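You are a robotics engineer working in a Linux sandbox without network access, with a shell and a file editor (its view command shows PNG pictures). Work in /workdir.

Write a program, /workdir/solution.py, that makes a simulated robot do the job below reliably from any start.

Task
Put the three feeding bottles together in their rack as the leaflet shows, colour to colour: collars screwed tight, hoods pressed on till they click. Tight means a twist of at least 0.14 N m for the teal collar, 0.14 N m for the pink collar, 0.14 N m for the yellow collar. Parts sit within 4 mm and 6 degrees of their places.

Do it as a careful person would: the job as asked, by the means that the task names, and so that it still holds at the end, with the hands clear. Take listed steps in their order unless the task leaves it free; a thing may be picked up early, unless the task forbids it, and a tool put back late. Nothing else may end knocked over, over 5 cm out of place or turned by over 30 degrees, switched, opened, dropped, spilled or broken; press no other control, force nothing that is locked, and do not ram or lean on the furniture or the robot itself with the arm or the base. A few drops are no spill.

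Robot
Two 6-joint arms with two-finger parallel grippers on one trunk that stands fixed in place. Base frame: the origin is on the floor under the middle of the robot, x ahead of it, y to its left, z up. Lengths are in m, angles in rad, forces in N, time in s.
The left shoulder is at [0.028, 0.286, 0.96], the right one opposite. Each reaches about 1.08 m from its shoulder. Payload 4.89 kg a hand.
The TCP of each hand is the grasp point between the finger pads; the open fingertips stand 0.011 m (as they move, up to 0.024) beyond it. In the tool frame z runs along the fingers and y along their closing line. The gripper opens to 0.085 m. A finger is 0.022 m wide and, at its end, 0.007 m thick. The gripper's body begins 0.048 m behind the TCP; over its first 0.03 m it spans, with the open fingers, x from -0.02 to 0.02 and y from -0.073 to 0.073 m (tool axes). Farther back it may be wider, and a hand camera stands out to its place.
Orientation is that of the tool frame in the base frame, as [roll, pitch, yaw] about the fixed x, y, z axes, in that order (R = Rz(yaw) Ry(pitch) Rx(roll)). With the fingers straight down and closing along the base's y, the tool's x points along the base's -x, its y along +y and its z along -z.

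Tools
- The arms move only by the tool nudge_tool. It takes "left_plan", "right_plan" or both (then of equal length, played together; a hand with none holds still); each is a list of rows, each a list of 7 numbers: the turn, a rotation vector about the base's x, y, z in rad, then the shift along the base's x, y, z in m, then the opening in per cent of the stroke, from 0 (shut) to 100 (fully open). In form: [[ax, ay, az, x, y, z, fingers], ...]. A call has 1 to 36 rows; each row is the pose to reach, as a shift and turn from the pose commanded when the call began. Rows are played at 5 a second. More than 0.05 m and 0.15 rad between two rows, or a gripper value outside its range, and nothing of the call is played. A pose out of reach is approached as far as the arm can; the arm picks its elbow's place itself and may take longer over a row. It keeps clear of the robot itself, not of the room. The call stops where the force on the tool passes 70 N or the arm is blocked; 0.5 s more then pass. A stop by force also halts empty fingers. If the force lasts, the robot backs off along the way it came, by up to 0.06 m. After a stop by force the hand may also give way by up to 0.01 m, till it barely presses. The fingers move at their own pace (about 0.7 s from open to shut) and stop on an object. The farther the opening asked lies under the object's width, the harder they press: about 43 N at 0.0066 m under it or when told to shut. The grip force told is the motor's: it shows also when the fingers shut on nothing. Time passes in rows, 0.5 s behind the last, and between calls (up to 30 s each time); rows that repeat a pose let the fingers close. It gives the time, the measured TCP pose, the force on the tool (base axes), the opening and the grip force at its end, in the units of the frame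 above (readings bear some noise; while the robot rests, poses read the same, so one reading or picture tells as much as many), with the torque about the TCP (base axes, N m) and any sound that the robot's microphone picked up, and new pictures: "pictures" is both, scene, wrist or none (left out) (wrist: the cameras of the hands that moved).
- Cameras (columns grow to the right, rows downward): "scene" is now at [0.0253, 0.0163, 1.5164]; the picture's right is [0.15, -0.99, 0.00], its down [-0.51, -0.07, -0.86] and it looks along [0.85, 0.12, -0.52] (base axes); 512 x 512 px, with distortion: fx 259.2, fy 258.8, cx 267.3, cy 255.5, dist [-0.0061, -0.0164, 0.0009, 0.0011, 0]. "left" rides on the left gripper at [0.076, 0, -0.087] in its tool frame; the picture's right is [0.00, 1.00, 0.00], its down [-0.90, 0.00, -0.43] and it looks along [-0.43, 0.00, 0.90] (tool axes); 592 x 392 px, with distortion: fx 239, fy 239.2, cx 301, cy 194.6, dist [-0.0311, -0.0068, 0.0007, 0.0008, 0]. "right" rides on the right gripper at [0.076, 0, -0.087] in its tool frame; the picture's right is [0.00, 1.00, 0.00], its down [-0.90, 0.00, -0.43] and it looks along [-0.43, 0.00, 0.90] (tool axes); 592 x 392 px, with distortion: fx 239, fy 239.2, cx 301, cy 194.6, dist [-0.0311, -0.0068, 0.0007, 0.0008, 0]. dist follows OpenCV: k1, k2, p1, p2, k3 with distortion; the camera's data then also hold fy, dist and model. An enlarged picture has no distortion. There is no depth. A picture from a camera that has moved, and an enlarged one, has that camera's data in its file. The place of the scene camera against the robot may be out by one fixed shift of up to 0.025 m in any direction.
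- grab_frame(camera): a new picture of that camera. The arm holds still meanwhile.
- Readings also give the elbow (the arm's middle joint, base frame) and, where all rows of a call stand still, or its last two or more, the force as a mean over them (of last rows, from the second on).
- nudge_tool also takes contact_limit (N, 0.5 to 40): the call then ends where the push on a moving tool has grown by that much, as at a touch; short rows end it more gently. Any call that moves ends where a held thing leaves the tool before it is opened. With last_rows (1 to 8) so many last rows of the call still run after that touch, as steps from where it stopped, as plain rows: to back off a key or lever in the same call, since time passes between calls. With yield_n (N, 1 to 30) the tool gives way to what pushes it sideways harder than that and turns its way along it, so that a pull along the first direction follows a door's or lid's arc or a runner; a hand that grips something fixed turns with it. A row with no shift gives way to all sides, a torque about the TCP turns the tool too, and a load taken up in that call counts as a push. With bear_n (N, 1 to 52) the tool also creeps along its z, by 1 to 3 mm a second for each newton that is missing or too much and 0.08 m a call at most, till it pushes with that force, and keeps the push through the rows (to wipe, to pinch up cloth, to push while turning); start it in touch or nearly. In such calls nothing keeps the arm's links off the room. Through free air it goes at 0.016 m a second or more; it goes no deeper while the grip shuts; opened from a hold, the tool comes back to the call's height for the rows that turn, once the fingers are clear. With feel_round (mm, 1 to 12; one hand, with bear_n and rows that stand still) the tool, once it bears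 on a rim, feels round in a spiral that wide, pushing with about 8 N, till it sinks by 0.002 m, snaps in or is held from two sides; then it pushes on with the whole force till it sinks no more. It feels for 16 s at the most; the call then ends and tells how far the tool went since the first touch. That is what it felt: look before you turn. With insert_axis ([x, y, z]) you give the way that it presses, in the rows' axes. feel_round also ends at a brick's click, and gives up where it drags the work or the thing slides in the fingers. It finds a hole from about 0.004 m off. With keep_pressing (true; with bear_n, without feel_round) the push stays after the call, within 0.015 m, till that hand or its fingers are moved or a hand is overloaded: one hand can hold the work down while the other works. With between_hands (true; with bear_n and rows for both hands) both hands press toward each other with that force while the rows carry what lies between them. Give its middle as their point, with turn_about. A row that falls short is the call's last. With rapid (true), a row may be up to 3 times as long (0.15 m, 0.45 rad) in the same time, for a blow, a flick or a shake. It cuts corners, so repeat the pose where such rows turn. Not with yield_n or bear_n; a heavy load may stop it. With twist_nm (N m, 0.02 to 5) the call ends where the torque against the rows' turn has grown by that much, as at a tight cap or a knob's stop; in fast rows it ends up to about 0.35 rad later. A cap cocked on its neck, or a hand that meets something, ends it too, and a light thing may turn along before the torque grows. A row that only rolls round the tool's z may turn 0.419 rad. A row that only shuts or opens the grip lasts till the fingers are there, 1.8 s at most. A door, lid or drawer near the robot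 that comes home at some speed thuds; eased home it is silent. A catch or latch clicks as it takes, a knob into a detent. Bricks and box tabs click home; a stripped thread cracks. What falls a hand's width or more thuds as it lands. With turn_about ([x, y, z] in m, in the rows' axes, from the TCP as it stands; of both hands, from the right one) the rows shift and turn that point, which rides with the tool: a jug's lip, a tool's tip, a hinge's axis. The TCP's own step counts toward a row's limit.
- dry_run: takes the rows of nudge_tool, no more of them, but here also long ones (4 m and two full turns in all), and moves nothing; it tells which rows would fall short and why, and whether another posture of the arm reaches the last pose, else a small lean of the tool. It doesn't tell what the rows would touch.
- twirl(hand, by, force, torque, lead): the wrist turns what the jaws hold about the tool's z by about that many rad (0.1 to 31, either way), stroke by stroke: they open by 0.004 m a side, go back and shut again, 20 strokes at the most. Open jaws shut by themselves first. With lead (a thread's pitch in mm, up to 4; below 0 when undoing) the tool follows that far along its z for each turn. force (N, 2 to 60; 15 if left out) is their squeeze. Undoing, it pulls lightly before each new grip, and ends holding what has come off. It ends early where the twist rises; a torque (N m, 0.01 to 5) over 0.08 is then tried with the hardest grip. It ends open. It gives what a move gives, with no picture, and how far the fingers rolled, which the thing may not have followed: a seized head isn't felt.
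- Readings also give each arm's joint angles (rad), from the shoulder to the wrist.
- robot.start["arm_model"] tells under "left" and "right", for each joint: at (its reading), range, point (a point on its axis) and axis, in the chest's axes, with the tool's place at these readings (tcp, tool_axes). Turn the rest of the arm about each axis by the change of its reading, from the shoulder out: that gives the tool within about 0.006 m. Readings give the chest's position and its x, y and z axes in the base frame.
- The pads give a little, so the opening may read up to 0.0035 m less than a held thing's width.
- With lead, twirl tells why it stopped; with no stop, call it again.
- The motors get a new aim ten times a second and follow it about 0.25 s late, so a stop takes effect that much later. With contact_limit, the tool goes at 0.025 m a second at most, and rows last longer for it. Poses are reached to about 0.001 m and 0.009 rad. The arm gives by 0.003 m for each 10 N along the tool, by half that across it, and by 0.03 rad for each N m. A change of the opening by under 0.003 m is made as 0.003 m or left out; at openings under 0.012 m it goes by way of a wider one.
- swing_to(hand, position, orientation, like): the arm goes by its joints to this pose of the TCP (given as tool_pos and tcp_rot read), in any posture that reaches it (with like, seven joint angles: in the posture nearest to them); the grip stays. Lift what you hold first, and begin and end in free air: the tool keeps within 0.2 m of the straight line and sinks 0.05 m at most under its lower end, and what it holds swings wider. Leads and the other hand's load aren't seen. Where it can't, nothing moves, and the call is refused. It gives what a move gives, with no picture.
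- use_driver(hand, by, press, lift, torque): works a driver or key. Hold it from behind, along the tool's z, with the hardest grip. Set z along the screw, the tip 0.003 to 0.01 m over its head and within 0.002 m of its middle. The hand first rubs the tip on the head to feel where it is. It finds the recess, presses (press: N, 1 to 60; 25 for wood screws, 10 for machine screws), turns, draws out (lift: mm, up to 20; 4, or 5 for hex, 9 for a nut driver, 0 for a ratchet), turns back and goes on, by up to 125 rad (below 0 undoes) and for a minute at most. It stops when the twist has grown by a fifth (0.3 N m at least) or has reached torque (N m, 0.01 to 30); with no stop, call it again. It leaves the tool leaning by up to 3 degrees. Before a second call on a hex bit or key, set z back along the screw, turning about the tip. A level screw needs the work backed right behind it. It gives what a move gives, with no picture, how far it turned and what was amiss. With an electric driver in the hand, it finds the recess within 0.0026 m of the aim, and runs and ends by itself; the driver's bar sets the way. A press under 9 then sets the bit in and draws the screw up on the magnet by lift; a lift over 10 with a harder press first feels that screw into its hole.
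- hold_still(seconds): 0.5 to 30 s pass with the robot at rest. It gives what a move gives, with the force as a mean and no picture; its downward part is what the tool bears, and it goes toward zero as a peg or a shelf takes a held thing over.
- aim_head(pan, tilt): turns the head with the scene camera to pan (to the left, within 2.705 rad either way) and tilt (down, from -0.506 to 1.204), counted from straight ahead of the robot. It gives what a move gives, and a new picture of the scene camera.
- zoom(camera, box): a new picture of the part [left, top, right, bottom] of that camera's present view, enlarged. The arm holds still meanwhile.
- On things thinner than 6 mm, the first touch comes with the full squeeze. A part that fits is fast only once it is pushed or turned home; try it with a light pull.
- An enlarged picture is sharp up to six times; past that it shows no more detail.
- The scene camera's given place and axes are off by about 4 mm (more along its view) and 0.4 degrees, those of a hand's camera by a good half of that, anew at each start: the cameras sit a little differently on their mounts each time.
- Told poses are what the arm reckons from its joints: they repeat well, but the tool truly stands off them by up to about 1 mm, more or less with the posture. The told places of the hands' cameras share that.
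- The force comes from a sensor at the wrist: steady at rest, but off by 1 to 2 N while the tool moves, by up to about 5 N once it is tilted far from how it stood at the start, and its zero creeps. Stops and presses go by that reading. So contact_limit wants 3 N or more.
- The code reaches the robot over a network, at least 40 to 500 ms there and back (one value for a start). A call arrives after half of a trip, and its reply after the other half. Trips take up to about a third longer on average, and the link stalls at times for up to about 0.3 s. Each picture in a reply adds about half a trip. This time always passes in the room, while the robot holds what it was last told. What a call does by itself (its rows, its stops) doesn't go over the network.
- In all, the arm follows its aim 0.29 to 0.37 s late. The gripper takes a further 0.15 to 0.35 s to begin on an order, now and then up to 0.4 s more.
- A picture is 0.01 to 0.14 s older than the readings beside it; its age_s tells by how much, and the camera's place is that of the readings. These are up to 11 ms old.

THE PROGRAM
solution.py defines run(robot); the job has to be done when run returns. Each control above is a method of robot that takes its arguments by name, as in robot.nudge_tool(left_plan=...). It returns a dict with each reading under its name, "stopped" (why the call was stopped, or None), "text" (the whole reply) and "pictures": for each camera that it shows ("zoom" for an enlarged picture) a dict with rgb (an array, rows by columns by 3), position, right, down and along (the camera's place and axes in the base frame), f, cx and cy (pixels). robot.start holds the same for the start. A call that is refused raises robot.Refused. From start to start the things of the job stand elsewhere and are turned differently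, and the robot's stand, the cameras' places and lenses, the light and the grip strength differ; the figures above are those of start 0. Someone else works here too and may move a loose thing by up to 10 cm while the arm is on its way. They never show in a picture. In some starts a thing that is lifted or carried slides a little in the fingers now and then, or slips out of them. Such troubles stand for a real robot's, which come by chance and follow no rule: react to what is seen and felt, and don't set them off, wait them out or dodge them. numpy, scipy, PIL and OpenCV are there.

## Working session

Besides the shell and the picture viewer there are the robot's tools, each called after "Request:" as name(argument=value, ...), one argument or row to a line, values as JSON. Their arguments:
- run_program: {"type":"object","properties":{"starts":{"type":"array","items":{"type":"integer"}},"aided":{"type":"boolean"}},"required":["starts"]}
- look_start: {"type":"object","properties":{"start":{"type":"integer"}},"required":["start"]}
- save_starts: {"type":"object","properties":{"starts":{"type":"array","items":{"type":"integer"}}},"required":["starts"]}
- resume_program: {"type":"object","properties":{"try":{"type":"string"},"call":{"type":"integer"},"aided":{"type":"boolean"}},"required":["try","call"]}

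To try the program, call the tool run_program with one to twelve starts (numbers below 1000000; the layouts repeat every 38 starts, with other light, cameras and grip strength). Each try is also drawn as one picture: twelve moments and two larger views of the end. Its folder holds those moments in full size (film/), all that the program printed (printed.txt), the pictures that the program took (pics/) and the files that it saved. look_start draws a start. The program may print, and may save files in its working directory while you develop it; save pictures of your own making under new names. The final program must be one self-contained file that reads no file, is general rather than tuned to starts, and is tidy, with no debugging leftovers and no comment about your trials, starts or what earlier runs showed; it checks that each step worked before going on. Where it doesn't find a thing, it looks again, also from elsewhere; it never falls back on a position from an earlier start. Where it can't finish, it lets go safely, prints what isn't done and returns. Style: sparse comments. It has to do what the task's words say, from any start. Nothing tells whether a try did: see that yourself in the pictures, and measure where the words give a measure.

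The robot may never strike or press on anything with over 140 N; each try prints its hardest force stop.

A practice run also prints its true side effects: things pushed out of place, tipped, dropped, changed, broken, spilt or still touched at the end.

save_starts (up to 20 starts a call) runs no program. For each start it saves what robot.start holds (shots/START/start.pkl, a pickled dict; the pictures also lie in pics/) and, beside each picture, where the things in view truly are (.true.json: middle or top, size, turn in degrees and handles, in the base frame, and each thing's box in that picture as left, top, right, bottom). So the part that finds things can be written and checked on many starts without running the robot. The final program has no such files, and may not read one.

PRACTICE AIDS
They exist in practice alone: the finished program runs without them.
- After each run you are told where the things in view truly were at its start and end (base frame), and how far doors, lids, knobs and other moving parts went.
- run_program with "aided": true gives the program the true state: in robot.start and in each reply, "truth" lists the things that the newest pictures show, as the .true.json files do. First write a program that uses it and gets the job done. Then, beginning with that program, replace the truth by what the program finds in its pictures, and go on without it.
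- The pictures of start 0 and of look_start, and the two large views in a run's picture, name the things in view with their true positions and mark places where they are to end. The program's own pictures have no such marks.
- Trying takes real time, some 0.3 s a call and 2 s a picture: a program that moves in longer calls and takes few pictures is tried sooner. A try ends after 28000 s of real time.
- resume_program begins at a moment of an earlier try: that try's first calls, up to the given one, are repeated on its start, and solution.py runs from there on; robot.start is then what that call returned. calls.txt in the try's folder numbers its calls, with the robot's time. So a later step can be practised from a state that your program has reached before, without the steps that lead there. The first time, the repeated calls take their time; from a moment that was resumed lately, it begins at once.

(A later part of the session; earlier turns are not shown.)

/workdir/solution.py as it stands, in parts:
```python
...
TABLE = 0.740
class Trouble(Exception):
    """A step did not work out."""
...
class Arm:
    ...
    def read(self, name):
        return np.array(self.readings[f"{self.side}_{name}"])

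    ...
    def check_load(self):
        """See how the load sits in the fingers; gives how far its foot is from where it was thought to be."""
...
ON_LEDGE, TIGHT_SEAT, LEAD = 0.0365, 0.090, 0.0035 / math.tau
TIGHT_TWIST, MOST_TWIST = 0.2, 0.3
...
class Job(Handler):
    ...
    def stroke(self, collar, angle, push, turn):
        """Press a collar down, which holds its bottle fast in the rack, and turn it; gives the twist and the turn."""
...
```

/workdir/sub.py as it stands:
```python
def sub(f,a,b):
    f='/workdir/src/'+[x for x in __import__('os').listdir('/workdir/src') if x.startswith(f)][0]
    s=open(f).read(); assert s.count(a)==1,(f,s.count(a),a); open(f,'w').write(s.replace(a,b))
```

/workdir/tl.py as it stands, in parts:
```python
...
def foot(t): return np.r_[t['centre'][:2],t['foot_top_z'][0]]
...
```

```bash
cd /workdir && cat src/b_shapes.py src/c_view.py
```

```text
# ---------------------------------------------------------------- shapes

def ring(radius, z, step=0.002, centre=(0, 0)):
    """Points and tangents of a level circle."""
    a = np.linspace(0, 2 * np.pi, max(10, int(2 * np.pi * radius / step)), endpoint=False)
    points = np.c_[centre[0] + radius * np.cos(a), centre[1] + radius * np.sin(a), 0 * a + z]
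    return points, np.c_[-np.sin(a), np.cos(a), 0 * a]


class Shape:
    """A turned part, in (radius, height) pairs in mm. Mouths are the radii by which one sees in at its foot and top."""

    def __init__(self, profile, creases, below, skin, rests, mouths=(0, 0), clear=False):
        self.profile, self.creases, self.below, self.skin, self.mouths = (
            np.array(x, float) / 1000 for x in (profile, creases, below, skin, mouths))
        self.rests, self.clear = np.radians(rests), clear
        self.radius, self.height = self.profile.max(0)
        self.levels = np.arange(0.0001, self.height, 0.0005)
        self.radii = self.radius_at(self.levels)

    def radius_at(self, z):
        return np.interp(z, self.profile[:, 1], self.profile[:, 0])

    def poses(self, tilt, step):
        """The foot and axes at each heading, for a part that rests at a tilt with its middle over the origin."""
        count = 1 + int(math.sin(tilt) * max(self.height, 2 * self.radius) * np.pi / step)
        turns = [turned(math.tau * k / count * UP) @ turned(vec(0, tilt, 0)) for k in range(count)]
        return [(self.rest_height(tilt) * UP - axes[:, 2] * self.height / 2, axes) for axes in turns]

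    def rest_height(self, tilt):
        """How high the middle is over a floor that the part touches."""
        return float(((self.profile - (0, self.height / 2)) @ (math.sin(tilt), -math.cos(tilt))).max())

    def sight(self, points, eye):
        """Which points are in plain view, and which lie on the silhouette."""
        ray = unit(eye - points)
        ends = (vec(0, self.height) - points[:, 2:]) / np.where(np.abs(ray[:, 2:]) < 1e-4, 1e-4, ray[:, 2:])
        span = np.clip(ends, -0.05 - self.height, 0.05 + self.height)
        way = span[:, :1] + np.diff(span) * np.linspace(0.002, 0.998, 120)
        line = points[:, None] + way[..., None] * ray[:, None]
        free = np.hypot(line[..., 0], line[..., 1]) > self.radius_at(line[..., 2]) - 0.00015
        end = int(eye[2] > self.height / 2)
        through = np.linalg.norm(points[:, :2] + ends[:, [end]] * ray[:, :2], axis=1) < self.mouths[end]
        through &= self.clear | (np.hypot(points[:, 0], points[:, 1]) < self.mouths[end])
        return (free | (way < 0.0004)).all(1) | through, free.all(1)

    def contour(self, eye, step=0.002):
        """Points and tangents of the edges that an eye sees, all in the part's frame."""
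        sharp = np.vstack([self.creases, self.below[self.below[:, 1] > eye[2]]])
        rim = [ring(r, z, step) for r, z in self.profile if not (sharp == (r, z)).all(1).any()]
        reach, bearing = math.hypot(eye[0], eye[1]), bearing_of(eye)
        spacing = step * np.linalg.norm(eye) / max(reach, 1e-3)
        for (r0, z0), (r1, z1) in zip(self.profile, self.profile[1:]):
            if z1 - z0 < 0.002:
                continue
            cosine = (r0 + (r1 - r0) / (z1 - z0) * (eye[2] - z0)) / max(reach, 1e-6)
            count = int((z1 - z0) / spacing)
            if abs(cosine) < 1 and count:
                share = (np.arange(count) + 0.5) / count
                r, z = r0 + share * (r1 - r0), z0 + share * (z1 - z0)
                for a in (bearing + math.acos(cosine), bearing - math.acos(cosine)):
                    rim.append((np.c_[r * math.cos(a), r * math.sin(a), z],
                                np.tile(heading(a + np.pi / 2), (count, 1))))
        rim = [np.vstack(x) for x in zip(*rim)]
        creases = [np.vstack(x) for x in zip(*(ring(r, z, step) for r, z in sharp))]
        outer = self.sight(rim[0], eye)[1]
        seen = self.sight(creases[0], eye)[0]
        return tuple(np.vstack([a[outer], b[seen]]) for a, b in zip(rim, creases))


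SHAPES = {
    "bottle": Shape([(27, 0), (27, 57), (27.4, 57), (27.4, 70), (27, 70), (27, 74), (22, 80), (21.8, 95)],
                    creases=[(27.4, 57), (27.4, 70), (21.8, 95), (19.6, 95)], below=[(27, 0)],
                    skin=[(27.4, 61), (27.4, 66)], rests=(0, 90, 180), mouths=(0, 19), clear=True),
    "vent": Shape([(15, 0), (19, 20.5), (21.6, 20.5), (21.6, 22.5), (10.6, 22.5), (10.6, 31.5)],
                  creases=[(21.6, 22.5), (10.6, 31.5)], below=[(15, 0), (21.6, 20.5)],
                  skin=[(19, 22.5), (6, 31.5)], rests=(0, 72, 141, 180)),
    "teat": Shape([(21.7, 0), (21.7, 1.8), (16.2, 1.8), (16.1, 12.4), (14.9, 17.2), (11.5, 21.5), (6, 25.5),
                   (5.4, 37.3)], creases=[(21.7, 1.8), (5.4, 37.3)], below=[(21.7, 0), (13, 0)],
                  skin=[(19, 1.8), (12, 21.5), (2, 37.3)], rests=(0, 116)),
    "collar": Shape([(27.3, 0), (27.3, 15.3), (26.5, 16.5), (24.8, 16.5), (24.4, 21.5)],
                    creases=[(17.1, 21.5), (24.4, 21.5)], below=[(27.3, 0), (23.5, 0)],
                    skin=[(20.5, 21.5)], rests=(0, 90, 180), mouths=(23, 0)),
    "hood": Shape([(27.2, 0), (26.5, 27.2), (22.9, 41.8), (21, 45.3)], creases=[(27.2, 0), (22.9, 41.8)],
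                  below=[(24.8, 0)], skin=[], rests=(0, 91, 180), mouths=(np.inf, np.inf), clear=True),
}


class Slab:
    """A flat thing with round corners."""

    def __init__(self, half, corner, height):
        self.half, self.corner, self.height = vec(*half), corner, height

    def contour(self, eye, step=0.002):
        points, tangents = ring(self.corner, self.height, 2 * step)
        inner = self.half - self.corner
        points[:, :2] += np.where(points[:, :2] < 0, -inner, inner)
        pieces = [(points, tangents)]
        for axis, side in itertools.product((0, 1), (-1, 1)):
            line = np.tile(vec(0, 0, self.height), (int(inner[axis] / step), 1))
            line[:, axis] = np.linspace(-inner[axis], inner[axis], len(line))
            line[:, 1 - axis] = side * self.half[1 - axis]
            pieces.append((line, np.tile(np.eye(3)[axis], (len(line), 1))))
        return tuple(np.vstack(x) for x in zip(*pieces))

    def gap(self, points):
        """Level distance from the slab's side, for points in its frame; below 0 inside."""
        over = np.abs(points[..., :2]) - (self.half - self.corner)
        return np.linalg.norm(np.maximum(over, 0), axis=-1) + np.minimum(over.max(-1), 0) - self.corner


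class Rack(Slab):
    """Its x runs from the teal hole to the yellow one."""
    holes = {"teal": vec(-0.085, 0, 0), "pink": vec(0, 0, 0), "yellow": vec(0.085, 0, 0)}

    def dots(self, colour):
        return self.holes[colour] + [(0, y, self.height) for y in (-0.0365, 0.0365)]

    def contour(self, eye, step=0.002):
        pieces = [super().contour(eye, step)]
        for colour, hole in self.holes.items():
            pieces.append(ring(0.0281, self.height - 0.0015, 2 * step, hole))
            pieces += [ring(0.0045, self.height, step, dot) for dot in self.dots(colour)]
        return tuple(np.vstack(x) for x in zip(*pieces))


RACK = Rack((0.128, 0.043), 0.015, 0.028)
TRAY = Slab((0.1207, 0.1333), 0.012, 0.011)
TRAY_FLOOR = 0.004

# Log red and log blue against green, under white light.
TINTS = {"teal": vec(-0.8, -0.02), "pink": vec(0.45, 0.18), "yellow": vec(0.14, -0.9),
         "blue": vec(-0.35, 0.29), "amber": vec(0.19, -0.39), "wood": vec(0.15, -0.27)}
BESIDE_BAND = [(0.027, 0.04), (0.025, 0.078)]
COLOURS = ("teal", "pink", "yellow")
PAINTS = {"bottle": COLOURS, "vent": ("blue",), "teat": ("amber",), "collar": COLOURS, "hood": ()}
KINDS, CODED = tuple(PAINTS), ("bottle", "collar")


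def tinted(tints, colour):
    """Which of these tints show a colour, pure or thinned."""
    strength = np.linalg.norm(TINTS[colour])
    along = tints @ TINTS[colour] / strength
    aside = np.abs(tints @ vec(-TINTS[colour][1], TINTS[colour][0])) / strength
    return (along > 0.5 * strength) & (aside < 0.06 + 0.2 * along)


@dataclass(eq=False)
class Part:
    kind: str
    colour: str
    foot: np.ndarray
    axes: np.ndarray = field(default_factory=lambda: np.eye(3))

    @property
    def shape(self):
        return SHAPES[self.kind]

    @property
    def middle(self):
        return self.foot + self.axes[:, 2] * self.shape.height / 2

    @property
    def tilt(self):
        return lean(self.axes)

    @property
    def spot(self):
        """The place on the floor under its middle."""
        return self.middle - self.shape.rest_height(self.tilt) * UP

    @property
    def top(self):
        return self.middle[2] + self.shape.rest_height(np.pi - self.tilt)

    def hull(self):
        return self.foot + np.vstack([ring(r, z, 0.008)[0] for r, z in self.shape.profile]) @ self.axes.T

    def moved(self, at, axes):
        return Part(self.kind, self.colour, at + axes @ self.foot, axes @ self.axes)

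    def gap(self, points):
        """Level distance of points that come down past the part."""
        shape, tilt = self.shape, self.tilt
        if tilt:
            corner = shape.radius * abs(math.cos(tilt))
            shadow = Slab((shape.height / 2 * math.sin(tilt) + corner, shape.radius), corner, 0)
            gap = shadow.gap((points - self.middle) @ turned(bearing_of(self.axes[:, 2]) * UP))
        else:
            widest_above = np.maximum.accumulate(shape.radii[::-1])[::-1]
            radius = np.interp(points[..., 2] - self.foot[2] - 0.004, shape.levels, widest_above)
            gap = np.linalg.norm((points - self.foot)[..., :2], axis=-1) - radius
        return np.where(points[..., 2] < self.top + 0.004, gap, 1)


@dataclass
class Grip:
    width: float     # of the part, where it is gripped
    shut: float      # the opening asked for
    levels: tuple    # heights over its foot, the best first


@dataclass
class Handling:
    along: Grip      # from its top; the levels are those of the fingertips
    across: Grip     # when it has fallen; the levels are those of the contact
    seat: float      # height of its foot over the table, as it is laid in place
    entry: float     # the way down to there that is made by feel
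    short: float     # so far above its seat it may be let go
    rights: float    # let go at this tilt, it still comes to stand


HANDLING = {
    "bottle": Handling(Grip(0.054, 0.049, (0.053,)), Grip(0.054, 0.049, (0.045, 0.063)), 0.006, 0.03, 0.014, 0.1),
    "vent": Handling(Grip(0.021, 0.016, (0.0245,)), Grip(0.0432, 0.038, (0.0215,)), 0.0805, 0.026, 0.006, 0.2),
    "teat": Handling(Grip(0.0324, 0.0285, (0.004,)), Grip(0.0434, 0.039, (0.001,)), 0.1035, 0.018, 0.011, 0.55),
    "collar": Handling(Grip(0.055, 0.049, (0.002, 0.0055, 0.009)), Grip(0.055, 0.049, (0.008,)),
                       0.095, 0.05, 0.003, 0.55),
    "hood": Handling(Grip(0.054, 0.050, (0.012,)), Grip(0.054, 0.050, (0.016,)), 0.107, 0.042, 0.005, 0.3),
}
SOFT = ("teat", "hood")

# ---------------------------------------------------------------- pictures

def all_round(quality, normals):
    """The mean of the outline points' qualities, taken so that edges of one direction alone count for little."""
    moments = np.stack([normals[:, 0] ** 2, normals[:, 1] ** 2, normals[:, 0] * normals[:, 1]], -1)
    found, full = (m[..., 0] * m[..., 1] - m[..., 2] ** 2 for m in (quality @ moments, moments.sum(0)))
    return np.sqrt(np.maximum(found, 0) / max(full, 100))


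class View:
    """A picture with its camera. Mount corrects the camera's told pose, cast its colours."""

    def __init__(self, picture, told, mount, cast):
        self.told, self.cast = told, cast
        self.rgb = np.asarray(picture["rgb"])
        self.size = vec(self.rgb.shape[1], self.rgb.shape[0])
        self.focal = vec(picture["f"], picture.get("fy", picture["f"]))
        self.centre = vec(picture["cx"], picture["cy"])
        self.dist = np.array(picture.get("dist", np.zeros(5)), float)
        self.remount(mount)
        self.hidden = np.zeros(self.rgb.shape[:2], np.uint8)
        self.log = np.log(self.rgb.astype(np.float32) + 25)
        smooth = cv2.GaussianBlur(self.log, (0, 0), 1.0)
        self.slope = [cv2.Sobel(smooth, cv2.CV_32F, *d, ksize=1) / 2 for d in ((1, 0), (0, 1))]
        self.noise = max(0.002, float(np.percentile(np.linalg.norm(self.slope[0], axis=2), 35)))
        self.maps = None

    def remount(self, mount):
        at, axes = self.told
        self.at, self.axes = at + mount[:3] @ axes, turned(mount[3:]) @ axes

    def coarse(self, point, scale):
        """This picture shrunk to at most so many pixels to the metre at a point."""
        gain = min(1.0, scale / self.scale(point))
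        (f, fy), (cx, cy) = self.focal * gain, (self.centre + 0.5) * gain - 0.5
        rgb, hidden = (cv2.resize(x, None, fx=gain, fy=gain, interpolation=cv2.INTER_AREA)
                       for x in (self.rgb, self.hidden))
        view = View(dict(rgb=rgb, f=f, fy=fy, cx=cx, cy=cy, dist=self.dist), (self.at, self.axes), np.zeros(6),
                    self.cast)
        view.hidden = hidden
        return view

    def project(self, points):
        v = (points - self.at) @ self.axes.T
        x, y = (np.clip(v[..., i] / np.maximum(v[..., 2], 1e-3), -2, 2) for i in (0, 1))
        k1, k2, p1, p2, _ = self.dist
        r2 = x * x + y * y
        gain = 1 + k1 * r2 + k2 * np.minimum(r2, 3) ** 2
        return np.stack([x * gain + 2 * p1 * x * y + p2 * (r2 + 2 * x * x),
                         y * gain + p1 * (r2 + 2 * y * y) + 2 * p2 * x * y], -1) * self.focal + self.centre

    def scale(self, point):
        """Pixels to the metre at a point."""
        return self.focal[0] / max((point - self.at) @ self.axes[2], 1e-3)

    def normals(self, points, tangents):
        d = unit(self.project(points + 1e-4 * tangents) - self.project(points))
        return np.stack([d[..., 1], -d[..., 0]], -1)

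    def shows(self, pixels):
        inside = ((pixels > 1) & (pixels < self.size - 2)).all(-1)
        u, v = np.moveaxis(np.clip(np.rint(pixels), 0, self.size - 1).astype(int), -1, 0)
        return inside & (self.hidden[v, u] == 0)

    def hide(self, points, margin=0.001):
        """Mark the hull of these points as something in the way."""
        hull = cv2.convexHull(np.rint(self.project(points)).astype(np.int32))
        cv2.fillConvexPoly(self.hidden, hull, 1)
        cv2.polylines(self.hidden, [hull], True, 1, int(np.clip(2 * margin * self.scale(points.mean(0)), 1, 60)))
        self.maps = None

    @staticmethod
    def sample(image, pixels):
        grid = np.asarray(pixels, np.float32).reshape(-1, pixels.shape[-2], 2)
        values = cv2.remap(image, grid, None, cv2.INTER_LINEAR, borderMode=cv2.BORDER_REPLICATE)
        return values.reshape(pixels.shape[:-1] + image.shape[2:])

    def edgeness(self, across, along):
        return across ** 2 / (across ** 2 + 3 * along ** 2 + (3 * self.noise) ** 2)

    def edge_maps(self):
        """How much each pixel looks like an edge, for eight directions."""
        if self.maps is None:
            slopes = [np.linalg.norm(self.slope[0] * math.cos(a) + self.slope[1] * math.sin(a), axis=2)
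                      for a in np.arange(8) * np.pi / 8]
            self.maps = np.array([self.edgeness(slopes[i], slopes[i - 4]) for i in range(8)])
            self.maps[:, self.hidden > 0] = 0.3
            self.maps[:, [0, -1]] = self.maps[:, :, [0, -1]] = 0.3
        return self.maps

    def support(self, pixels, normals):
        """The edgeness of each of many placings of one outline."""
        turn = np.rint(np.arctan2(normals[..., 1], normals[..., 0]) * 8 / np.pi).astype(int) % 8
        u, v = np.moveaxis(np.clip(np.rint(pixels), 0, self.size - 1).astype(int), -1, 0)
        return all_round(self.edge_maps()[turn, v, u], normals)

    def edges_near(self, pixels, normals, span):
        """The best edge across each outline point: its offset in pixels and its edgeness."""
        offsets = np.arange(-span, span + 0.25, 0.5)
        line = pixels[:, None] + offsets[:, None] * normals[:, None]
        gx, gy = (self.sample(s, line) for s in self.slope)
        nx, ny = normals[:, None, :1], normals[:, None, 1:]
        across, along = np.linalg.norm(gx * nx + gy * ny, axis=-1), np.linalg.norm(gx * ny - gy * nx, axis=-1)
        quality = self.edgeness(across, along)
        peak = (across >= np.roll(across, 1, 1)) & (across >= np.roll(across, -1, 1))
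        peak[:, [0, -1]] = False
        merit = peak * quality * across ** 0.25 * np.exp(-(offsets / span) ** 2)
        best, rows = np.clip(merit.argmax(1), 1, len(offsets) - 2), np.arange(len(pixels))
        a, b, c = (across[rows, best + k] for k in (-1, 0, 1))
        shift = np.clip((a - c) / np.minimum(a - 2 * b + c, -1e-9) / 4, -0.25, 0.25)
        return offsets[best] + shift, (quality * peak)[rows, best] * self.shows(pixels)

    def tints(self, points):
        log = self.sample(self.log, self.project(points))
        red, blue = (log[..., channel] - log[..., 1] - cast for channel, cast in zip((0, 2), self.cast))
        # Where red is burnt out, a warm colour is redder than it reads.
        red = np.where(log[..., 0] > math.log(275), np.maximum(red, np.minimum(-0.5 * blue, 0.15)), red)
        return np.stack([red, blue], -1)

    def paint(self, kind, feet, axes=np.eye(3)):
        """For each colour that a part may have, how well it shows if the part is at these feet."""
        def shares(rings):
            points = np.vstack([ring(r, z, 0.005)[0] for r, z in rings])
            seen = (unit(eye - points)[:, :2] * unit(points[:, :2])).sum(1) > 0.1 if kind == "bottle" else True
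            points = feet[..., None, :] + points @ axes.T
            tints, shown = self.tints(points), seen & self.shows(self.project(points))
            return np.array([(tinted(tints, c) & shown).sum(-1) for c in PAINTS[kind]]) / np.maximum(shown.sum(-1), 1)

        if not PAINTS[kind]:
            return {}
        eye = (self.at - feet.reshape(-1, 3).mean(0)) @ axes
        return dict(zip(PAINTS[kind], shares(SHAPES[kind].skin) - (shares(BESIDE_BAND) if kind == "bottle" else 0)))


@dataclass(eq=False)
class Fit:
    foot: np.ndarray
    axes: np.ndarray
    score: float
    shown: float
    points: np.ndarray
    pixels: np.ndarray
    normals: np.ndarray
    weights: np.ndarray


def fit_outline(view, shape, foot, axes, slack, span=0.0015, frame=np.eye(3)):
    """Pull an outline onto the edges. Slack: how far each shift and turn in the frame may go (0 holds it)."""
    slack, change = np.asarray(slack, float), np.zeros(6)
    scale, pivot = view.scale(foot), shape.height / 2

    def pose(d):
        new = turned(frame @ d[3:]) @ axes
        return foot + frame @ d[:3] + pivot * (axes[:, 2] - new[:, 2]), new

    def placed(points, d):
        at, new = pose(d)
        return at + points @ new.T

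    for width in (span, span, span * 0.7, span * 0.5, span * 0.4):
        at, new = pose(change)
        points, tangents = shape.contour(np.linalg.solve(new, view.at - at), 0.0015)
        pixels = view.project(placed(points, change))
        normals = view.normals(placed(points, change), tangents @ new.T)
        reach = max(2.0, round(width * scale))
        offset, quality = view.edges_near(pixels, normals, reach)
        motion = np.stack([((view.project(placed(points, change + d)) - pixels) * normals).sum(1)
                           for d in np.diag(slack) * 0.01], 1) / 0.01
        sigma, step = max(0.6, reach / 4), np.zeros(6)
        for _ in range(5):
            weights = quality / (1 + ((offset - motion @ step) / sigma) ** 2) ** 2
            weighted = motion.T * weights / (8 * sigma ** 2)
            step = np.linalg.solve(weighted @ motion + np.eye(6), weighted @ offset - change / np.maximum(slack, 1e-9))
        change = change + step * slack
    shown = view.shows(pixels)
    close = np.abs(offset - motion @ step) < max(1.0, 0.0005 * scale)
    score = all_round((quality * close)[shown], normals[shown])
    return Fit(*pose(change), float(score), float(shown.mean()), points, pixels + offset[:, None] * normals,
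               normals, weights)


def best_shifts(view, shape, foot, axes, shifts, step=0.003):
    """Edge support of an outline at each of many small shifts."""
    points, tangents = shape.contour(np.linalg.solve(axes, view.at - foot), step)
    points = foot + points @ axes.T
    return view.support(view.project(points + shifts[:, None]), view.normals(points, tangents @ axes.T))


def grid(reach, step):
    line = np.arange(-reach, reach + step / 2, step)
    return np.array([(x, y, 0) for x in line for y in line])


def painted(view, kind, feet, axes=np.eye(3)):
    """A factor that favours the places where a part's colour shows."""
    shares = list(view.paint(kind, feet, axes).values())
    return np.clip(0.4 + np.max(shares, 0), 0.4, 1) if shares else 1.0


def fit_standing(view, shape, foot, reach, depth=0.0):
    """Fit an upright part that stands within reach of foot, and within depth of its level."""
    ray = (view.at - foot) / (view.at - foot)[2]
    shifts = grid(reach, max(0.0006, 1.2 / view.scale(foot)))
    shifts = np.vstack([shifts + z * ray for z in np.arange(-depth, depth + 0.001, 0.002)])
    foot = foot + shifts[best_shifts(view, shape, foot, np.eye(3), shifts).argmax()]
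    return fit_outline(view, shape, foot, np.eye(3), (0.003, 0.003, 0.001 + depth / 4, 0, 0, 0))


def fit_leaning(view, shape, foot, axes, reach):
    """Fit a part that is not upright and whose pose is roughly known."""
    rough, shifts, options = view.coarse(foot, 1500), grid(reach, 0.0008), []
    for angle in np.arange(-0.12, 0.13, 0.03):
        new = turned(angle * UP) @ axes
        start = foot + (axes - new)[:, 2] * shape.height / 2
        merits = best_shifts(rough, shape, start, new, shifts, 0.002)
        options.append((merits.max(), start + shifts[merits.argmax()], new))
    _, foot, axes = max(options, key=lambda option: option[0])
    slack = (0.002, 0.002, 0.001, 0.04, 0.04, 0.04)
    fit = fit_outline(rough, shape, foot, axes, slack, 0.002)
    return fit_outline(view, shape, fit.foot, fit.axes, slack, 0.0012)


def fit_lying(view, kind, spot, reach, tilts):
    """Fit a part that lies at one of these tilts and any heading, with its middle within reach of a spot."""
    shape, fits = SHAPES[kind], []
    step = shape.radius / 14
    rough, shifts = view.coarse(spot, 1.2 / step), grid(reach, step)
    for tilt in tilts:
        options = []
        for foot, axes in shape.poses(tilt, 2 * step):
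            feet = spot + foot + shifts
            merits = best_shifts(rough, shape, spot + foot, axes, shifts, 0.004) * painted(rough, kind, feet, axes)
            options.append((merits.max(), feet[merits.argmax()], axes))
        for _ in range(3):
            if options:
                _, foot, axes = max(options, key=lambda option: option[0])
                fits.append(fit_leaning(view, shape, foot, axes, 0.004))
                options = [option for option in options if option[2][:, 2] @ axes[:, 2] < 0.95]
    return max(fits, key=lambda fit: fit.score * painted(view, kind, fit.foot, fit.axes))


def fit_held(view, part, hand, pivot, squash):
    """Fit a part that may have slid down, or swung about the closing line, between the fingers."""
    squash = hand @ np.diag([1, squash, 1]) @ hand.T
    steps = np.array(list(itertools.product(np.arange(-3, 4), np.arange(-2, 26, 0.7)))) / 1000
    shifts, odds = steps @ [hand[:, 0], -UP], np.abs(steps) @ (25, 2)
    options = []
    for pitch in np.radians(np.arange(-30, 31, 3)):
        turn = turned(pitch * hand[:, 1])
        foot, axes = pivot + turn @ (part.foot - pivot), squash @ turn @ part.axes
        doubt = odds + 0.6 * abs(pitch)
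        merits = best_shifts(view, part.shape, foot, axes, shifts) - doubt
        options.append((merits.max(), doubt[merits.argmax()], foot + shifts[merits.argmax()], axes))
    fits = [(fit_outline(view, part.shape, foot, axes, (0.0005, 0.0007, 0.0005, 0, 0.008, 0), frame=hand), doubt)
            for _, doubt, foot, axes in sorted(options, key=lambda option: -option[0])[:3]]
    fit = max(fits, key=lambda pair: pair[0].score - pair[1])[0]
    fit.axes = np.linalg.solve(squash, fit.axes)
    return fit


def solve_mount(sightings, mount, level):
    """The camera correction that makes several fits of one part agree, and how far they still miss."""
    def misses(x):
        out = [x[:6] / vec(0.003, 0.003, 0.003, 0.004, 0.004, 0.004), [(x[8] - level) / 0.0005]]
        for view, fit in sightings:
            view.remount(x[:6])
            miss = ((view.project(x[6:] + fit.points) - fit.pixels) * fit.normals).sum(1) / view.scale(fit.foot)
            out.append(miss * np.sqrt(fit.weights / fit.weights.sum()) / 0.0001)
        return np.concatenate(out)

    start = np.r_[mount, np.mean([fit.foot for _, fit in sightings], 0)]
    best = optimize.least_squares(misses, start, x_scale=0.001)
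    return best.x[:6], 0.0001 * math.sqrt((best.fun[7:] ** 2).sum() / len(sightings))
```

```bash
cd /workdir && cat src/d_find.py src/f_scene.py
```

```text
# ---------------------------------------------------------------- searching the table

CELL = 0.003
FIELD = np.stack(np.broadcast_arrays(np.arange(0.42, 1.1, CELL)[:, None], np.arange(-0.6, 1.0, CELL), TABLE), -1)


def cells_of(points):
    return tuple(np.clip(np.rint((points - FIELD[0, 0])[..., :2] / CELL), 0, vec(*FIELD.shape[:2]) - 1).astype(int).T)


def peaks(merit, width, least):
    cells = np.argwhere((merit == ndimage.maximum_filter(merit, width)) & (merit > least))
    return sorted(map(tuple, cells), key=lambda cell: -merit[cell])


def colour_cast(view):
    """The camera's cast, taking the warmer half of what it sees on the table for wood."""
    shown = view.shows(view.project(FIELD))
    tints = view.tints(FIELD)[shown] + view.cast
    return np.median(tints[tints[:, 1] < np.percentile(tints[:, 1], 45)], 0) - TINTS["wood"]


def likely_spots(view, kind, least, tilts=(0,), colours=COLOURS, region=True):
    """Where in a wide picture parts of one kind may rest at these tilts: spots and merits, the likeliest first."""
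    shape, merit = SHAPES[kind], np.zeros(FIELD.shape[:2])
    middles = FIELD + shape.rest_height(tilts[0]) * UP
    worth, tints = view.shows(view.project(middles)) & region, view.tints(middles)
    if PAINTS[kind]:
        stained = np.any([tinted(tints, c) for c in (colours if kind in CODED else PAINTS[kind])], 0) & worth
        worth &= ndimage.maximum_filter(stained, 25)
    poses = [pose for tilt in tilts for pose in shape.poses(tilt, 0.005)]
    for i, j in itertools.product(*(range(0, n, 16) for n in merit.shape)):
        tile = np.s_[i:i + 16, j:j + 16]
        for foot, axes in poses if worth[tile].any() else ():
            feet = FIELD[tile] + 0.003 * UP + foot
            middle = feet.mean((0, 1))
            support = best_shifts(view, shape, middle, axes, (feet - middle).reshape(-1, 3), 0.005)
            support = support.reshape(feet.shape[:2]) * worth[tile] * painted(view, kind, feet, axes)
            merit[tile] = np.maximum(merit[tile], support)
    return [(FIELD[p], merit[p]) for p in peaks(merit, 15, least)]


def bare_wood(view, height=0.0):
    """Which cells of the field show wood, and which show at all."""
    cells = FIELD + height * UP
    shown = view.shows(view.project(cells))
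    return shown & (np.linalg.norm(view.tints(cells) - TINTS["wood"], axis=-1) < 0.11), shown


def likely_slabs(mask, slab, count):
    """Where a map of the field holds a patch of the slab's size: feet, headings and merits, the best first."""
    line = np.arange(-68, 69) * CELL
    around = np.stack(np.broadcast_arrays(line[:, None], line, 0), -1)
    angles, merits = np.arange(0, np.pi, np.pi / 90), []
    for angle in angles:
        gap = slab.gap(around @ turned(angle * UP))
        inner, outer = (gap < 0) & (gap > -0.012), (gap > 0) & (gap < 0.012)
        kernel = inner / inner.sum() - outer / outer.sum()
        merits.append(cv2.filter2D(mask.astype(np.float32), -1, kernel.astype(np.float32)))
    merit, best = np.max(merits, 0), np.argmax(merits, 0)
    return [(FIELD[p], angles[best[p]], merit[p]) for p in peaks(merit, 51, 0.3)[:count]]


def likely_racks(view):
    wood, _ = bare_wood(view)
    top = FIELD + RACK.height * UP
    light = view.sample(view.log, view.project(top))[..., 1]
    white = (np.linalg.norm(view.tints(top), axis=-1) < 0.1) & (light > np.median(light[wood]) - 0.05)
    return likely_slabs(np.where(view.shows(view.project(top)), white, 0.3), RACK, 2)


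def fit_slab(view, slab, foot, angle, reach):
    shifts = grid(reach, 0.0015)
    turns = angle + np.arange(-reach, reach + 1e-6, 0.0015) / 0.15
    merits = np.array([best_shifts(view, slab, foot, turned(a * UP), shifts) for a in turns])
    i, j = np.unravel_index(merits.argmax(), merits.shape)
    return fit_outline(view, slab, foot + shifts[j], turned(turns[i] * UP), (0.003, 0.003, 0.0005, 0, 0, 0.03), 0.002)


def fit_rack(view, foot, angle, reach, dots):
    """The rack's fit near a guess, turned as its dots tell; None unless so many of them show."""
    fit = fit_slab(view, RACK, foot, angle, reach)
    ways = [fit.axes, turned(np.pi * UP) @ fit.axes]
    votes = [0, 0]
    for (way, axes), colour in itertools.product(enumerate(ways), COLOURS):
        spots = fit.foot + RACK.dots(colour) @ axes.T
        votes[way] += (tinted(view.tints(spots), colour) & view.shows(view.project(spots))).sum()
    fit.axes = ways[int(np.argmax(votes))]
    return fit if max(votes) >= dots and fit.score > 0.4 else None



# ---------------------------------------------------------------- what is known of the table

GOOD_FIT = {"bottle": 0.42, "vent": 0.65, "teat": 0.62, "collar": 0.55, "hood": 0.48}
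GOOD_TILTED_FIT = {"bottle": 0.38, "vent": 0.45, "teat": 0.48, "collar": 0.47, "hood": 0.45}
SEATED_FIT = 0.6
UPRIGHT_ENOUGH = 0.6
STATIONS = [[("right", 0.82, -0.17), ("left", 0.82, 0.52), ("left", 0.82, 0.22)],
            [("right", 0.68, -0.3), ("right", 0.8, 0.0), ("left", 0.68, 0.65), ("left", 0.66, 0.15),
             ("left", 0.88, 0.38)]]


@dataclass
class Sighting:
    part: Part
    view: View
    fit: Fit


def oddity(tilt):
    """What counts against a fit at a tilt: a slight lean is rare, and easily mistaken."""
    return 0 if not tilt else 0.15 if tilt < UPRIGHT_ENOUGH else 0.05


class Scene:
    def __init__(self, robot):
        readings = dict(robot.start)
        self.arms = self.left, self.right = [Arm(robot, readings, side) for side in ("left", "right")]
        self.loose, self.trays, self.rack = [], [], None
        self.stacks = {colour: [] for colour in COLOURS}
        self.room = np.zeros(FIELD.shape[:2])

    def standing(self):
        return self.loose + [part for stack in self.stacks.values() for part in stack]

    def missing(self, kind):
        """The colours, in number at least, of which no part of this kind is accounted for."""
        known = [part.colour for part in self.standing() + [arm.load for arm in self.arms if arm.load]
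                 if part.kind == kind]
        return [c for c in COLOURS if c not in known] if kind in CODED else COLOURS[len(known):]

    def hole(self, colour):
        return self.rack.foot + self.rack.axes @ RACK.holes[colour]

    def off_rack(self, points):
        return RACK.gap((points - self.rack.foot) @ self.rack.axes)

    def off_trays(self, points):
        return np.min([TRAY.gap((points - tray.foot) @ tray.axes) for tray in self.trays]
                      + [np.ones(np.shape(points)[:-1])], 0)

    def floor(self, point):
        return vec(point[0], point[1], TABLE + TRAY_FLOOR * (self.off_trays(point) < 0))

    def clearance(self, points, skip=()):
        """The least gap that these points keep from anything on their way straight down."""
        heights, lowest = points[:, 2] - TABLE, points[points[:, 2].argmin()]
        if lowest[2] < self.floor(lowest)[2] + 0.001:
            return -0.02
        gaps = [part.gap(points) for part in self.standing() if part not in skip]
        gaps.append(np.where(heights < TRAY.height + 0.0015, np.abs(self.off_trays(points) + 0.0005) - 0.0025, 1))
        gaps.append(np.where(heights < RACK.height + 0.0015, self.off_rack(points), 1))
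        return float(np.min(gaps))

    def headroom(self, arm, at, axes):
        """How far the hand must rise from a pose to pass over everything, with more to spare while a part is lost."""
        tallest = max([part.top for part in self.standing()] + [TABLE + 0.102])
        spare = 0.028 if arm.load else 0.05 if any(self.missing(kind) for kind in KINDS) else 0.02
        points = np.vstack([hand_points(arm.opening)] + ([arm.load.hull()] if arm.load else []))
        return max(0.0, tallest + spare - (at + points @ axes.T)[:, 2].min())

    def rise(self, arm):
        at, axes = arm.pose
        way = self.headroom(arm, at, axes)
        if way > 0.002:
            arm.glide(at + way * UP, step=0.02, rest=0)

    def carry(self, arm, at, axes):
        """Go to a pose up in the air, without turning the wrist the wrong way round."""
        (now, now_axes), swing = arm.pose, arm.swing(*arm.pose)
        if abs(swing - arm.swing(at, axes)) > 2.4:
            arm.glide(((now + at) / 2, turned(-swing * UP) @ now_axes), step=0.03, rest=0)
        arm.glide((at, axes), step=0.03)

    def park(self, arm):
        place = vec(0.52, math.copysign(0.44, arm.root[1]), TABLE + 0.31)
        if np.linalg.norm(arm.pose[0] - place) > 0.02:
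            self.rise(arm)
            self.carry(arm, place, tool_axes(0))

    def travel(self, arm, at, axes, opening=None):
        """Go over everything and down to a pose; the fingers take a new opening only up there."""
        self.park(self.right if arm is self.left else self.left)
        self.rise(arm)
        arm.opening = arm.opening if opening is None else opening
        way = self.headroom(arm, at, axes)
        self.carry(arm, at + way * UP, axes)
        if way > 0.001 and arm.feel(at) > 0.004:
            raise Trouble(f"something is in the way of the {arm.side} hand")

    def look_pose(self, arm, point, swing=0.0, tilt=0.0, distance=0.23, slant=0.14):
        """A pose from which the camera sees a point beside the fingers and their load."""
        for tilt in np.arange(tilt, 0.9, 0.1):
            axes = tool_axes(arm.outward(point) + swing, tilt)
            ray = axes @ unit(vec(-slant, 0, 1))
            at = point - distance * ray - axes @ arm.eye
            at = at + ray * self.headroom(arm, at, axes) / ray[2]
            if arm.reaches(at, axes):
                return at, axes
        return None

    def look_at(self, arm, point, slant=0.14):
        pose = self.look_pose(arm, point, slant=slant)
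        if pose is None:
            raise Trouble(f"the {arm.side} camera can't get near enough")
        self.travel(arm, *pose, None if arm.load else STROKE)

    def close_up(self, arm, points, margin=0.012, skip=()):
        """An enlarged picture of some points, with what stands before them masked."""
        view = arm.zoom(points, margin)
        depth = np.linalg.norm(points.mean(0) - view.at)
        for part in self.standing() + ([arm.load.moved(*arm.pose)] if arm.load else []):
            if part not in skip and np.linalg.norm(part.middle - view.at) < depth + 0.005:
                view.hide(part.hull())
        return view

    def inspect(self, arm, guess, reach=0.012, skip=(), near=False, depth=0.0, tilts=()):
        """What an enlarged picture shows of a part near a guess, or near it at other tilts; None if nothing.

        Near: the part is known to be there, and the fingers may hide some of it.
        """
        kind, shape = guess.kind, guess.shape
        view = self.close_up(arm, guess.hull(), reach + 0.008 * (len(tilts) > 0), skip)
        fits = [fit_leaning(view, shape, guess.foot, guess.axes, min(reach, 0.012))] if guess.tilt else []
        if len(tilts) or not guess.tilt:
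            fits.append(fit_standing(view, shape, guess.spot, reach, depth if arm.calibrated else 0.01))
        if len(tilts):
            fits.append(fit_lying(view, kind, guess.spot, reach, tilts))
        fit = max(fits, key=lambda fit: fit.score * painted(view, kind, fit.foot, fit.axes) - oddity(lean(fit.axes)))
        shares = view.paint(kind, fit.foot, fit.axes)
        colour = max(shares, key=shares.get, default=None)
        least = (GOOD_TILTED_FIT if lean(fit.axes) else GOOD_FIT)[kind] * (0.8 if near else 1)
        good = fit.score > least and fit.shown > (0.35 if near else 0.5)
        if colour and not near:
            good = good and shares[colour] > (0.3 if kind == "bottle" else 0.4 if lean(fit.axes) else 0.5)
        keep("inspect", arm, view, kind, guess.foot, fit, good, shares, axes=guess.axes, tilts=tilts, reach=reach, rivals=[(round(f.score, 2), round(lean(f.axes), 2)) for f in fits])  #DBG
        return Sighting(Part(kind, colour, fit.foot, fit.axes), view, fit) if good else None

    def settled(self, part):
        """A seen part, with an upright one set exactly on the floor that it stands on."""
        if not part.tilt and part.foot[2] < TABLE + 0.016 and not (self.rack and self.off_rack(part.foot) < 0):
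            part.foot = self.floor(part.foot)
        return part

    def calibrate(self, arm, wide):
        """Learn how the camera sits on the hand, by looking at one part from several sides."""
        options = [(kind, self.floor(foot)) for kind in ("vent", "collar", "teat")
                   for foot, _ in likely_spots(wide, kind, 0.7)]
        for kind, foot in sorted(options, key=lambda option: apart(option[1], arm.root))[:3]:
            sightings = []
            for angles in ((0, 0), (1.3, 0), (-1.3, 0), (0, 0.45, 0.3)):
                pose = self.look_pose(arm, foot + 0.015 * UP, *angles)
                if pose:
                    self.travel(arm, *pose)
                    seen = self.inspect(arm, Part(kind, None, foot))
                    if not seen:
                        break
                    foot = self.floor(seen.part.foot)
                    sightings.append((seen.view, seen.fit))
            if len(sightings) < 3:
                continue
            mount, _ = solve_mount(sightings, arm.mount, foot[2])
            sightings = [(view, fit_standing(view, SHAPES[kind], foot, 0.008, 0.002)) for view, _ in sightings]
            mount, miss = solve_mount(sightings, mount, foot[2])
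            note("mount", arm.side, kind, len(sightings), np.round(mount * 1e3, 1), round(miss * 1e3, 2))  #DBG
            if miss < 0.0005:
                arm.mount, arm.calibrated = mount, True
                return

    def set_rack(self, fit):
        """Take a new pose of the rack, and with it of what stands in it."""
        before = {colour: self.hole(colour) for colour in COLOURS if self.stacks[colour]}
        self.rack = fit
        for colour, hole in before.items():
            if apart(hole, self.hole(colour)) > 0.002:
                for part in self.stacks[colour]:
                    part.foot[:2] = self.hole(colour)[:2]

    def find_trays(self, wide):
        wood, shown = bare_wood(wide, TRAY.height)
        for foot, angle, merit in likely_slabs(np.where(shown, ~wood, 0.5), TRAY, 3):
            fit = fit_slab(wide, TRAY, foot, angle, 0.003)
            if merit > 0.5: note("tray", np.round(fit.foot * 1e3), round(angle, 2), round(merit, 2), round(fit.score, 2), round(fit.shown, 2))  #DBG
            if merit > 0.6 and fit.shown > 0.6:
                rivals = [tray for tray in self.trays if apart(tray.foot, foot) < 0.2]
                if all(apart(tray.foot, wide.at) > apart(fit.foot, wide.at) - 0.1 for tray in rivals):
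                    self.trays = [tray for tray in self.trays if tray not in rivals] + [fit]

    def find_rack(self, arm, wide):
        """Look where the picture suggests, then where the rack was last seen."""
        guesses = [(foot, angle) for foot, angle, _ in likely_racks(wide)]
        guesses += [(self.rack.foot, bearing_of(self.rack.axes[:, 0]))] if self.rack else []
        for foot, angle in guesses:
            view = arm.zoom(foot + RACK.contour(None)[0] @ turned(angle * UP).T)
            fit = fit_rack(view, foot, angle, 0.009, 3)
            keep("rack", arm, view, "rack", foot, fit, bool(fit), {})  #DBG
            if fit and fit.shown > 0.6:
                self.set_rack(fit)
                return True
        return False

    def taken(self, spot, kind, reach):
        """Whether a loose part is known near a spot. A hood, told by its outline alone, yields to other kinds."""
        return any(apart(part.middle, spot) < reach and (part.kind != "hood" or kind == "hood") for part in self.loose)

    def enter(self, seen):
        """Count a seen part among the loose ones, if it is one that is missing."""
        if not seen:
            return False
        part, missing = self.settled(seen.part), self.missing(seen.part.kind)
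        if self.taken(part.middle, part.kind, 0.025) or not (part.colour in missing if part.kind in CODED else missing):
            return False
        self.loose = [other for other in self.loose if apart(part.middle, other.middle) > 0.025] + [part]
        return True

    def find_upright(self, arm, wide):
        for kind in ("collar", "vent", "teat", "bottle", "hood"):
            misses = 0
            for foot, _ in likely_spots(wide, kind, 0.24 if kind == "bottle" else 0.4) if self.missing(kind) else ():
                taken = self.taken(foot, kind, 0.035) or self.rack and self.off_rack(foot) < 0.01
                if self.missing(kind) and misses < 5 and not taken:
                    misses += not self.enter(self.inspect(arm, Part(kind, None, self.floor(foot))))

    def survey(self):
        """Find the rack, the trays and the upright loose parts anew; gives the wide pictures."""
        self.loose, rack_seen, wides = [], False, []
        votes = np.zeros(FIELD.shape[:2])
        for stations in STATIONS:
            for side, x, y in stations:
                arm = getattr(self, side)
                pose = vec(x, y, TABLE + 0.31), tool_axes(0, 0.15 * (x > 0.85))
                self.travel(arm, *pose, None if arm.load else STROKE)
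                wide = arm.picture()
                if not arm.calibrated:
                    arm.cast = wide.cast = colour_cast(wide)
                    self.find_trays(wide)
                    self.calibrate(arm, wide)
                    self.travel(arm, *pose)
                    wide = arm.picture()
                keep("wide", arm, wide, "wide", pose[0], None, True, {})  #DBG
                self.find_trays(wide)
                if arm is self.left and (not rack_seen or apart(self.rack.foot, wide.at) < 0.2):
                    rack_seen = self.find_rack(arm, wide) or rack_seen
                self.find_upright(arm, wide)
                wood, shown = bare_wood(wide)
                votes += 2 * wood - shown * 1.0
                wides.append(wide)
            if rack_seen and not any(self.missing(kind) for kind in KINDS):
                break
        self.room = ndimage.distance_transform_edt(ndimage.median_filter(votes, 3) > 0) * CELL
        note("survey", {k: self.missing(k) for k in KINDS if self.missing(k)}, len(self.trays), rack_seen)  #DBG
        if not rack_seen:
            raise Trouble("the rack is not in sight")
        return wides

    def find_fallen(self, kind, wides):
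        """Search the table and the rack's top for parts of a kind that rest in any way."""
        ground = (self.room > 0.006) | (self.off_trays(FIELD) < 0.01) | (self.off_rack(FIELD) < 0.01)
        region, rests, spots, tried = ndimage.maximum_filter(ground, 25), SHAPES[kind].rests, [], []
        for wide in wides:
            for part in self.standing():
                wide.hide(part.hull())
            spots += likely_spots(wide, kind, 0.3, rests, self.missing(kind), region)
        for spot, merit in sorted(spots, key=lambda option: -option[1]):
            if not self.missing(kind) or len(tried) == 8:
                return
            if self.taken(spot, kind, 0.025) or any(apart(spot, other) < 0.025 for other in tried):
                continue
            tried.append(spot)
            note("fallen?", kind, np.round(spot, 3), round(merit, 2))  #DBG
            arm = min(self.arms, key=lambda arm: apart(arm.root, spot))
            if self.look_pose(arm, spot + 0.025 * UP, slant=0.3):
                self.look_at(arm, spot + 0.025 * UP, 0.3)
                floors = [self.floor(spot)] + [spot + RACK.height * UP] * bool(self.off_rack(spot) < 0.02)
                seen = [self.inspect(arm, Part(kind, None, floor), 0.03 + SHAPES[kind].height / 12,
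                                     tilts=(0.35, *rests[1:])) for floor in floors]
                self.enter(max(filter(None, seen), key=lambda seen: seen.fit.score, default=None))

    def seat(self, colour, kind):
        """A part as it would sit in its place."""
        under = self.stacks[colour][:KINDS.index(kind)]
        middle = under[-1].foot if under else self.hole(colour)
        return Part(kind, colour, vec(middle[0], middle[1], TABLE + HANDLING[kind].seat))

    def is_seated(self, colour, kind):
        seat = self.seat(colour, kind)
        # From above, too little shows of a bottle's band to tell its colour.
        seen = self.inspect(self.left, seat, 0.005, self.stacks[colour], near=kind == "bottle", depth=0.006)
        note("   seated", seen and np.round((seen.part.foot - seat.foot) * 1e3, 1))  #DBG
        return bool(seen and seen.fit.score > SEATED_FIT and apart(seen.part.foot, seat.foot) < 0.004
                    and seen.part.foot[2] < seat.foot[2] + 0.003 and (kind != "collar" or seen.part.colour == colour))

    def take_stock(self, colour):
        """See what stands in one of the rack's holes; a part that sits askew on it counts as loose."""
        stack = self.stacks[colour]
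        self.look_at(self.left, self.hole(colour) + 0.11 * UP, 0.3)
        for index, kind in reversed(list(enumerate(KINDS))):
            if self.is_seated(colour, kind):
                for lower in KINDS[len(stack):index + 1]:
                    stack.append(self.seat(colour, lower))
                return
            known = len(stack) >= index
            del stack[index:]
            if known and self.missing(kind) and self.enter(self.inspect(
                    self.left, self.seat(colour, kind), 0.015, stack, depth=0.012, tilts=(0.2, 0.4, 0.6))):
                return

    def look_around(self):
        """Account for every part."""
        wides = self.survey()
        if any(self.stacks.values()) or self.missing("bottle"):
            for colour in COLOURS:
                self.take_stock(colour)
        for kind in KINDS:
            if self.missing(kind):
                self.find_fallen(kind, wides)
        note("stock", [len(s) for s in self.stacks.values()], {k: self.missing(k) for k in KINDS if self.missing(k)})  #DBG
```

```bash
cd /workdir && cat sub.py && python - <<'E'
from sub import sub
sub('e_','''        """Whether a move was stopped for a load that is still there after all."""
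        if self.load and stopped and "left the tool" in stopped:
            self.check_load()
            return True
        return False
''','''        """Whether a move was stopped for a lost load, though none is lost."""
        alarm = "left the tool" in (stopped or "")
        if alarm and self.load:
            self.check_load()
        return alarm
''')
sub('c_','np.arange(-2, 26, 0.7)','np.arange(-5.6, 26, 0.7)')
sub('g_','TIGHT_TWIST, MOST_TWIST = 0.2, 0.3','TIGHT_TWIST = 0.2')
sub('g_','''    def stroke(self, collar, angle, push, turn):
        """Press a collar down, which holds its bottle fast in the rack, and turn it; gives the twist and the turn."""''',
'''    def stroke(self, collar, angle, push, turn, limit):
        """Press a collar down, which holds its bottle fast in the rack, and turn it; gives the twist at the end."""''')
sub('g_','twist_nm=MOST_TWIST)','twist_nm=limit)')
sub('g_','twist = MOST_TWIST if','twist = limit if')
sub('g_','        return twist, gone\n','        return twist\n')
sub('g_','''            if self.stroke(collar, 2.2, 15, 0.2)[0] > 0.1 and collar.foot[2] < TABLE + TIGHT_SEAT + 0.002:
                break
        for push in (30, 30, 30, 40, 40, 50):
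            twist, gone = self.stroke(collar, 0.6, push, 0.025)
            if twist > TIGHT_TWIST and (gone < 0.15 or twist < MOST_TWIST):
                break
        else:
            raise Trouble("the collar won't come tight")
''','''            if self.stroke(collar, 2.2, 15, 0.2, 0.3) > 0.1 and collar.foot[2] < TABLE + TIGHT_SEAT + 0.002:
                break
        # The push sets the twist at which the bottle begins to turn along.
        if not any(self.stroke(collar, 0.5, push, 0.06, 0.8) > TIGHT_TWIST for push in (30, 30, 40, 40, 50)):
            raise Trouble("the collar won't come tight")
''')
E
cat > build.sh <<'E'
#!/bin/bash
# ./build.sh [out]  dev build;  ./build.sh final  strips the #DBG lines into solution.py
cd /workdir
if [ "$1" = final ]; then
python - <<'P'
import glob,re
t="\n\n\n".join(open(f).read().strip("\n") for f in sorted(glob.glob("src/*.py")))+"\n"
t="".join(l for l in t.splitlines(True) if "#DBG" not in l)
open("solution.py","w").write(t)
P
else (echo "import sys; sys.path.insert(0,'/workdir')"; cat src/*.py) > ${1:-solution.py}; fi
E
./build.sh final && python -m py_compile solution.py && (python -m pyflakes solution.py || true); wc solution.py; awk 'length>120' solution.py; grep -n "devlog\|note(\|keep(\|checkpoint" solution.py; tail -45 solution.py; head -20 solution.py
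```

```text
def sub(f,a,b):
    f='/workdir/src/'+[x for x in __import__('os').listdir('/workdir/src') if x.startswith(f)][0]
    s=open(f).read(); assert s.count(a)==1,(f,s.count(a),a); open(f,'w').write(s.replace(a,b))
 1640  9452 79568 solution.py
    def steps_left(self):
        """What remains to be done, in the leaflet's order: each step's name, action and whether it can be begun."""
        steps = []
        if self.rack and not any(self.stacks.values()) and not self.holes_in_reach(np.zeros(3)):
            steps.append(("drawing the rack in", self.draw_rack_in, True))
        for (index, kind), colour in itertools.product(enumerate(KINDS), COLOURS):
            if not self.is_done(colour, kind):
                steps.append((f"the {colour} set's {kind}", partial(self.fit_on, colour, kind),
                              not index or self.is_done(colour, KINDS[index - 1])))
        if not self.checked:
            steps.append(("the last check", self.check_all, True))
        if np.linalg.norm(self.rack_shift) > 0.02:
            steps.append(("pushing the rack back", self.push_rack_back, True))
        return steps

    def work(self):
        """Take step after step; after any trouble, empty the hands and look at everything again."""
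        tries, sure = Counter(), False
        while True:
            steps = self.steps_left() if sure else [("looking around", self.start_afresh, True)]
            name, action = next(((name, action) for name, action, ready in steps if ready and tries[name] < ATTEMPTS),
                                (None, None))
            if not action:
                return
            tries[name] += 1
            try:
                action()
                tries["looking around"], sure = 0, True
            except (Trouble, ValueError) as trouble:
                print(f"Trouble with {name}: {trouble}")
                sure = False


def run(robot):
    job = Job(robot)
    try:
        job.work()
    finally:
        for arm in job.arms:
            try:
                job.let_go(arm)
            except Trouble as trouble:
                print(f"Trouble with clearing the {arm.side} hand: {trouble}")
    left = [name for name, _, _ in job.steps_left()]
    print("Not done: " + ", ".join(left) if left else "The three bottles are put together.")
"""Assemble three feeding bottles in their rack.

The left hand does the assembly, the right one hands over what lies out of its reach.
Parts are found with the hand cameras, by fitting their outlines to the picture's edges.
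"""
import itertools
import math
from collections import Counter
from dataclasses import dataclass, field, replace
from functools import partial

import cv2
import numpy as np
from scipy import ndimage, optimize
from scipy.spatial.transform import Rotation

UP = np.array([0.0, 0.0, 1.0])
TABLE = 0.740
python3.13: No module named pyflakes
```

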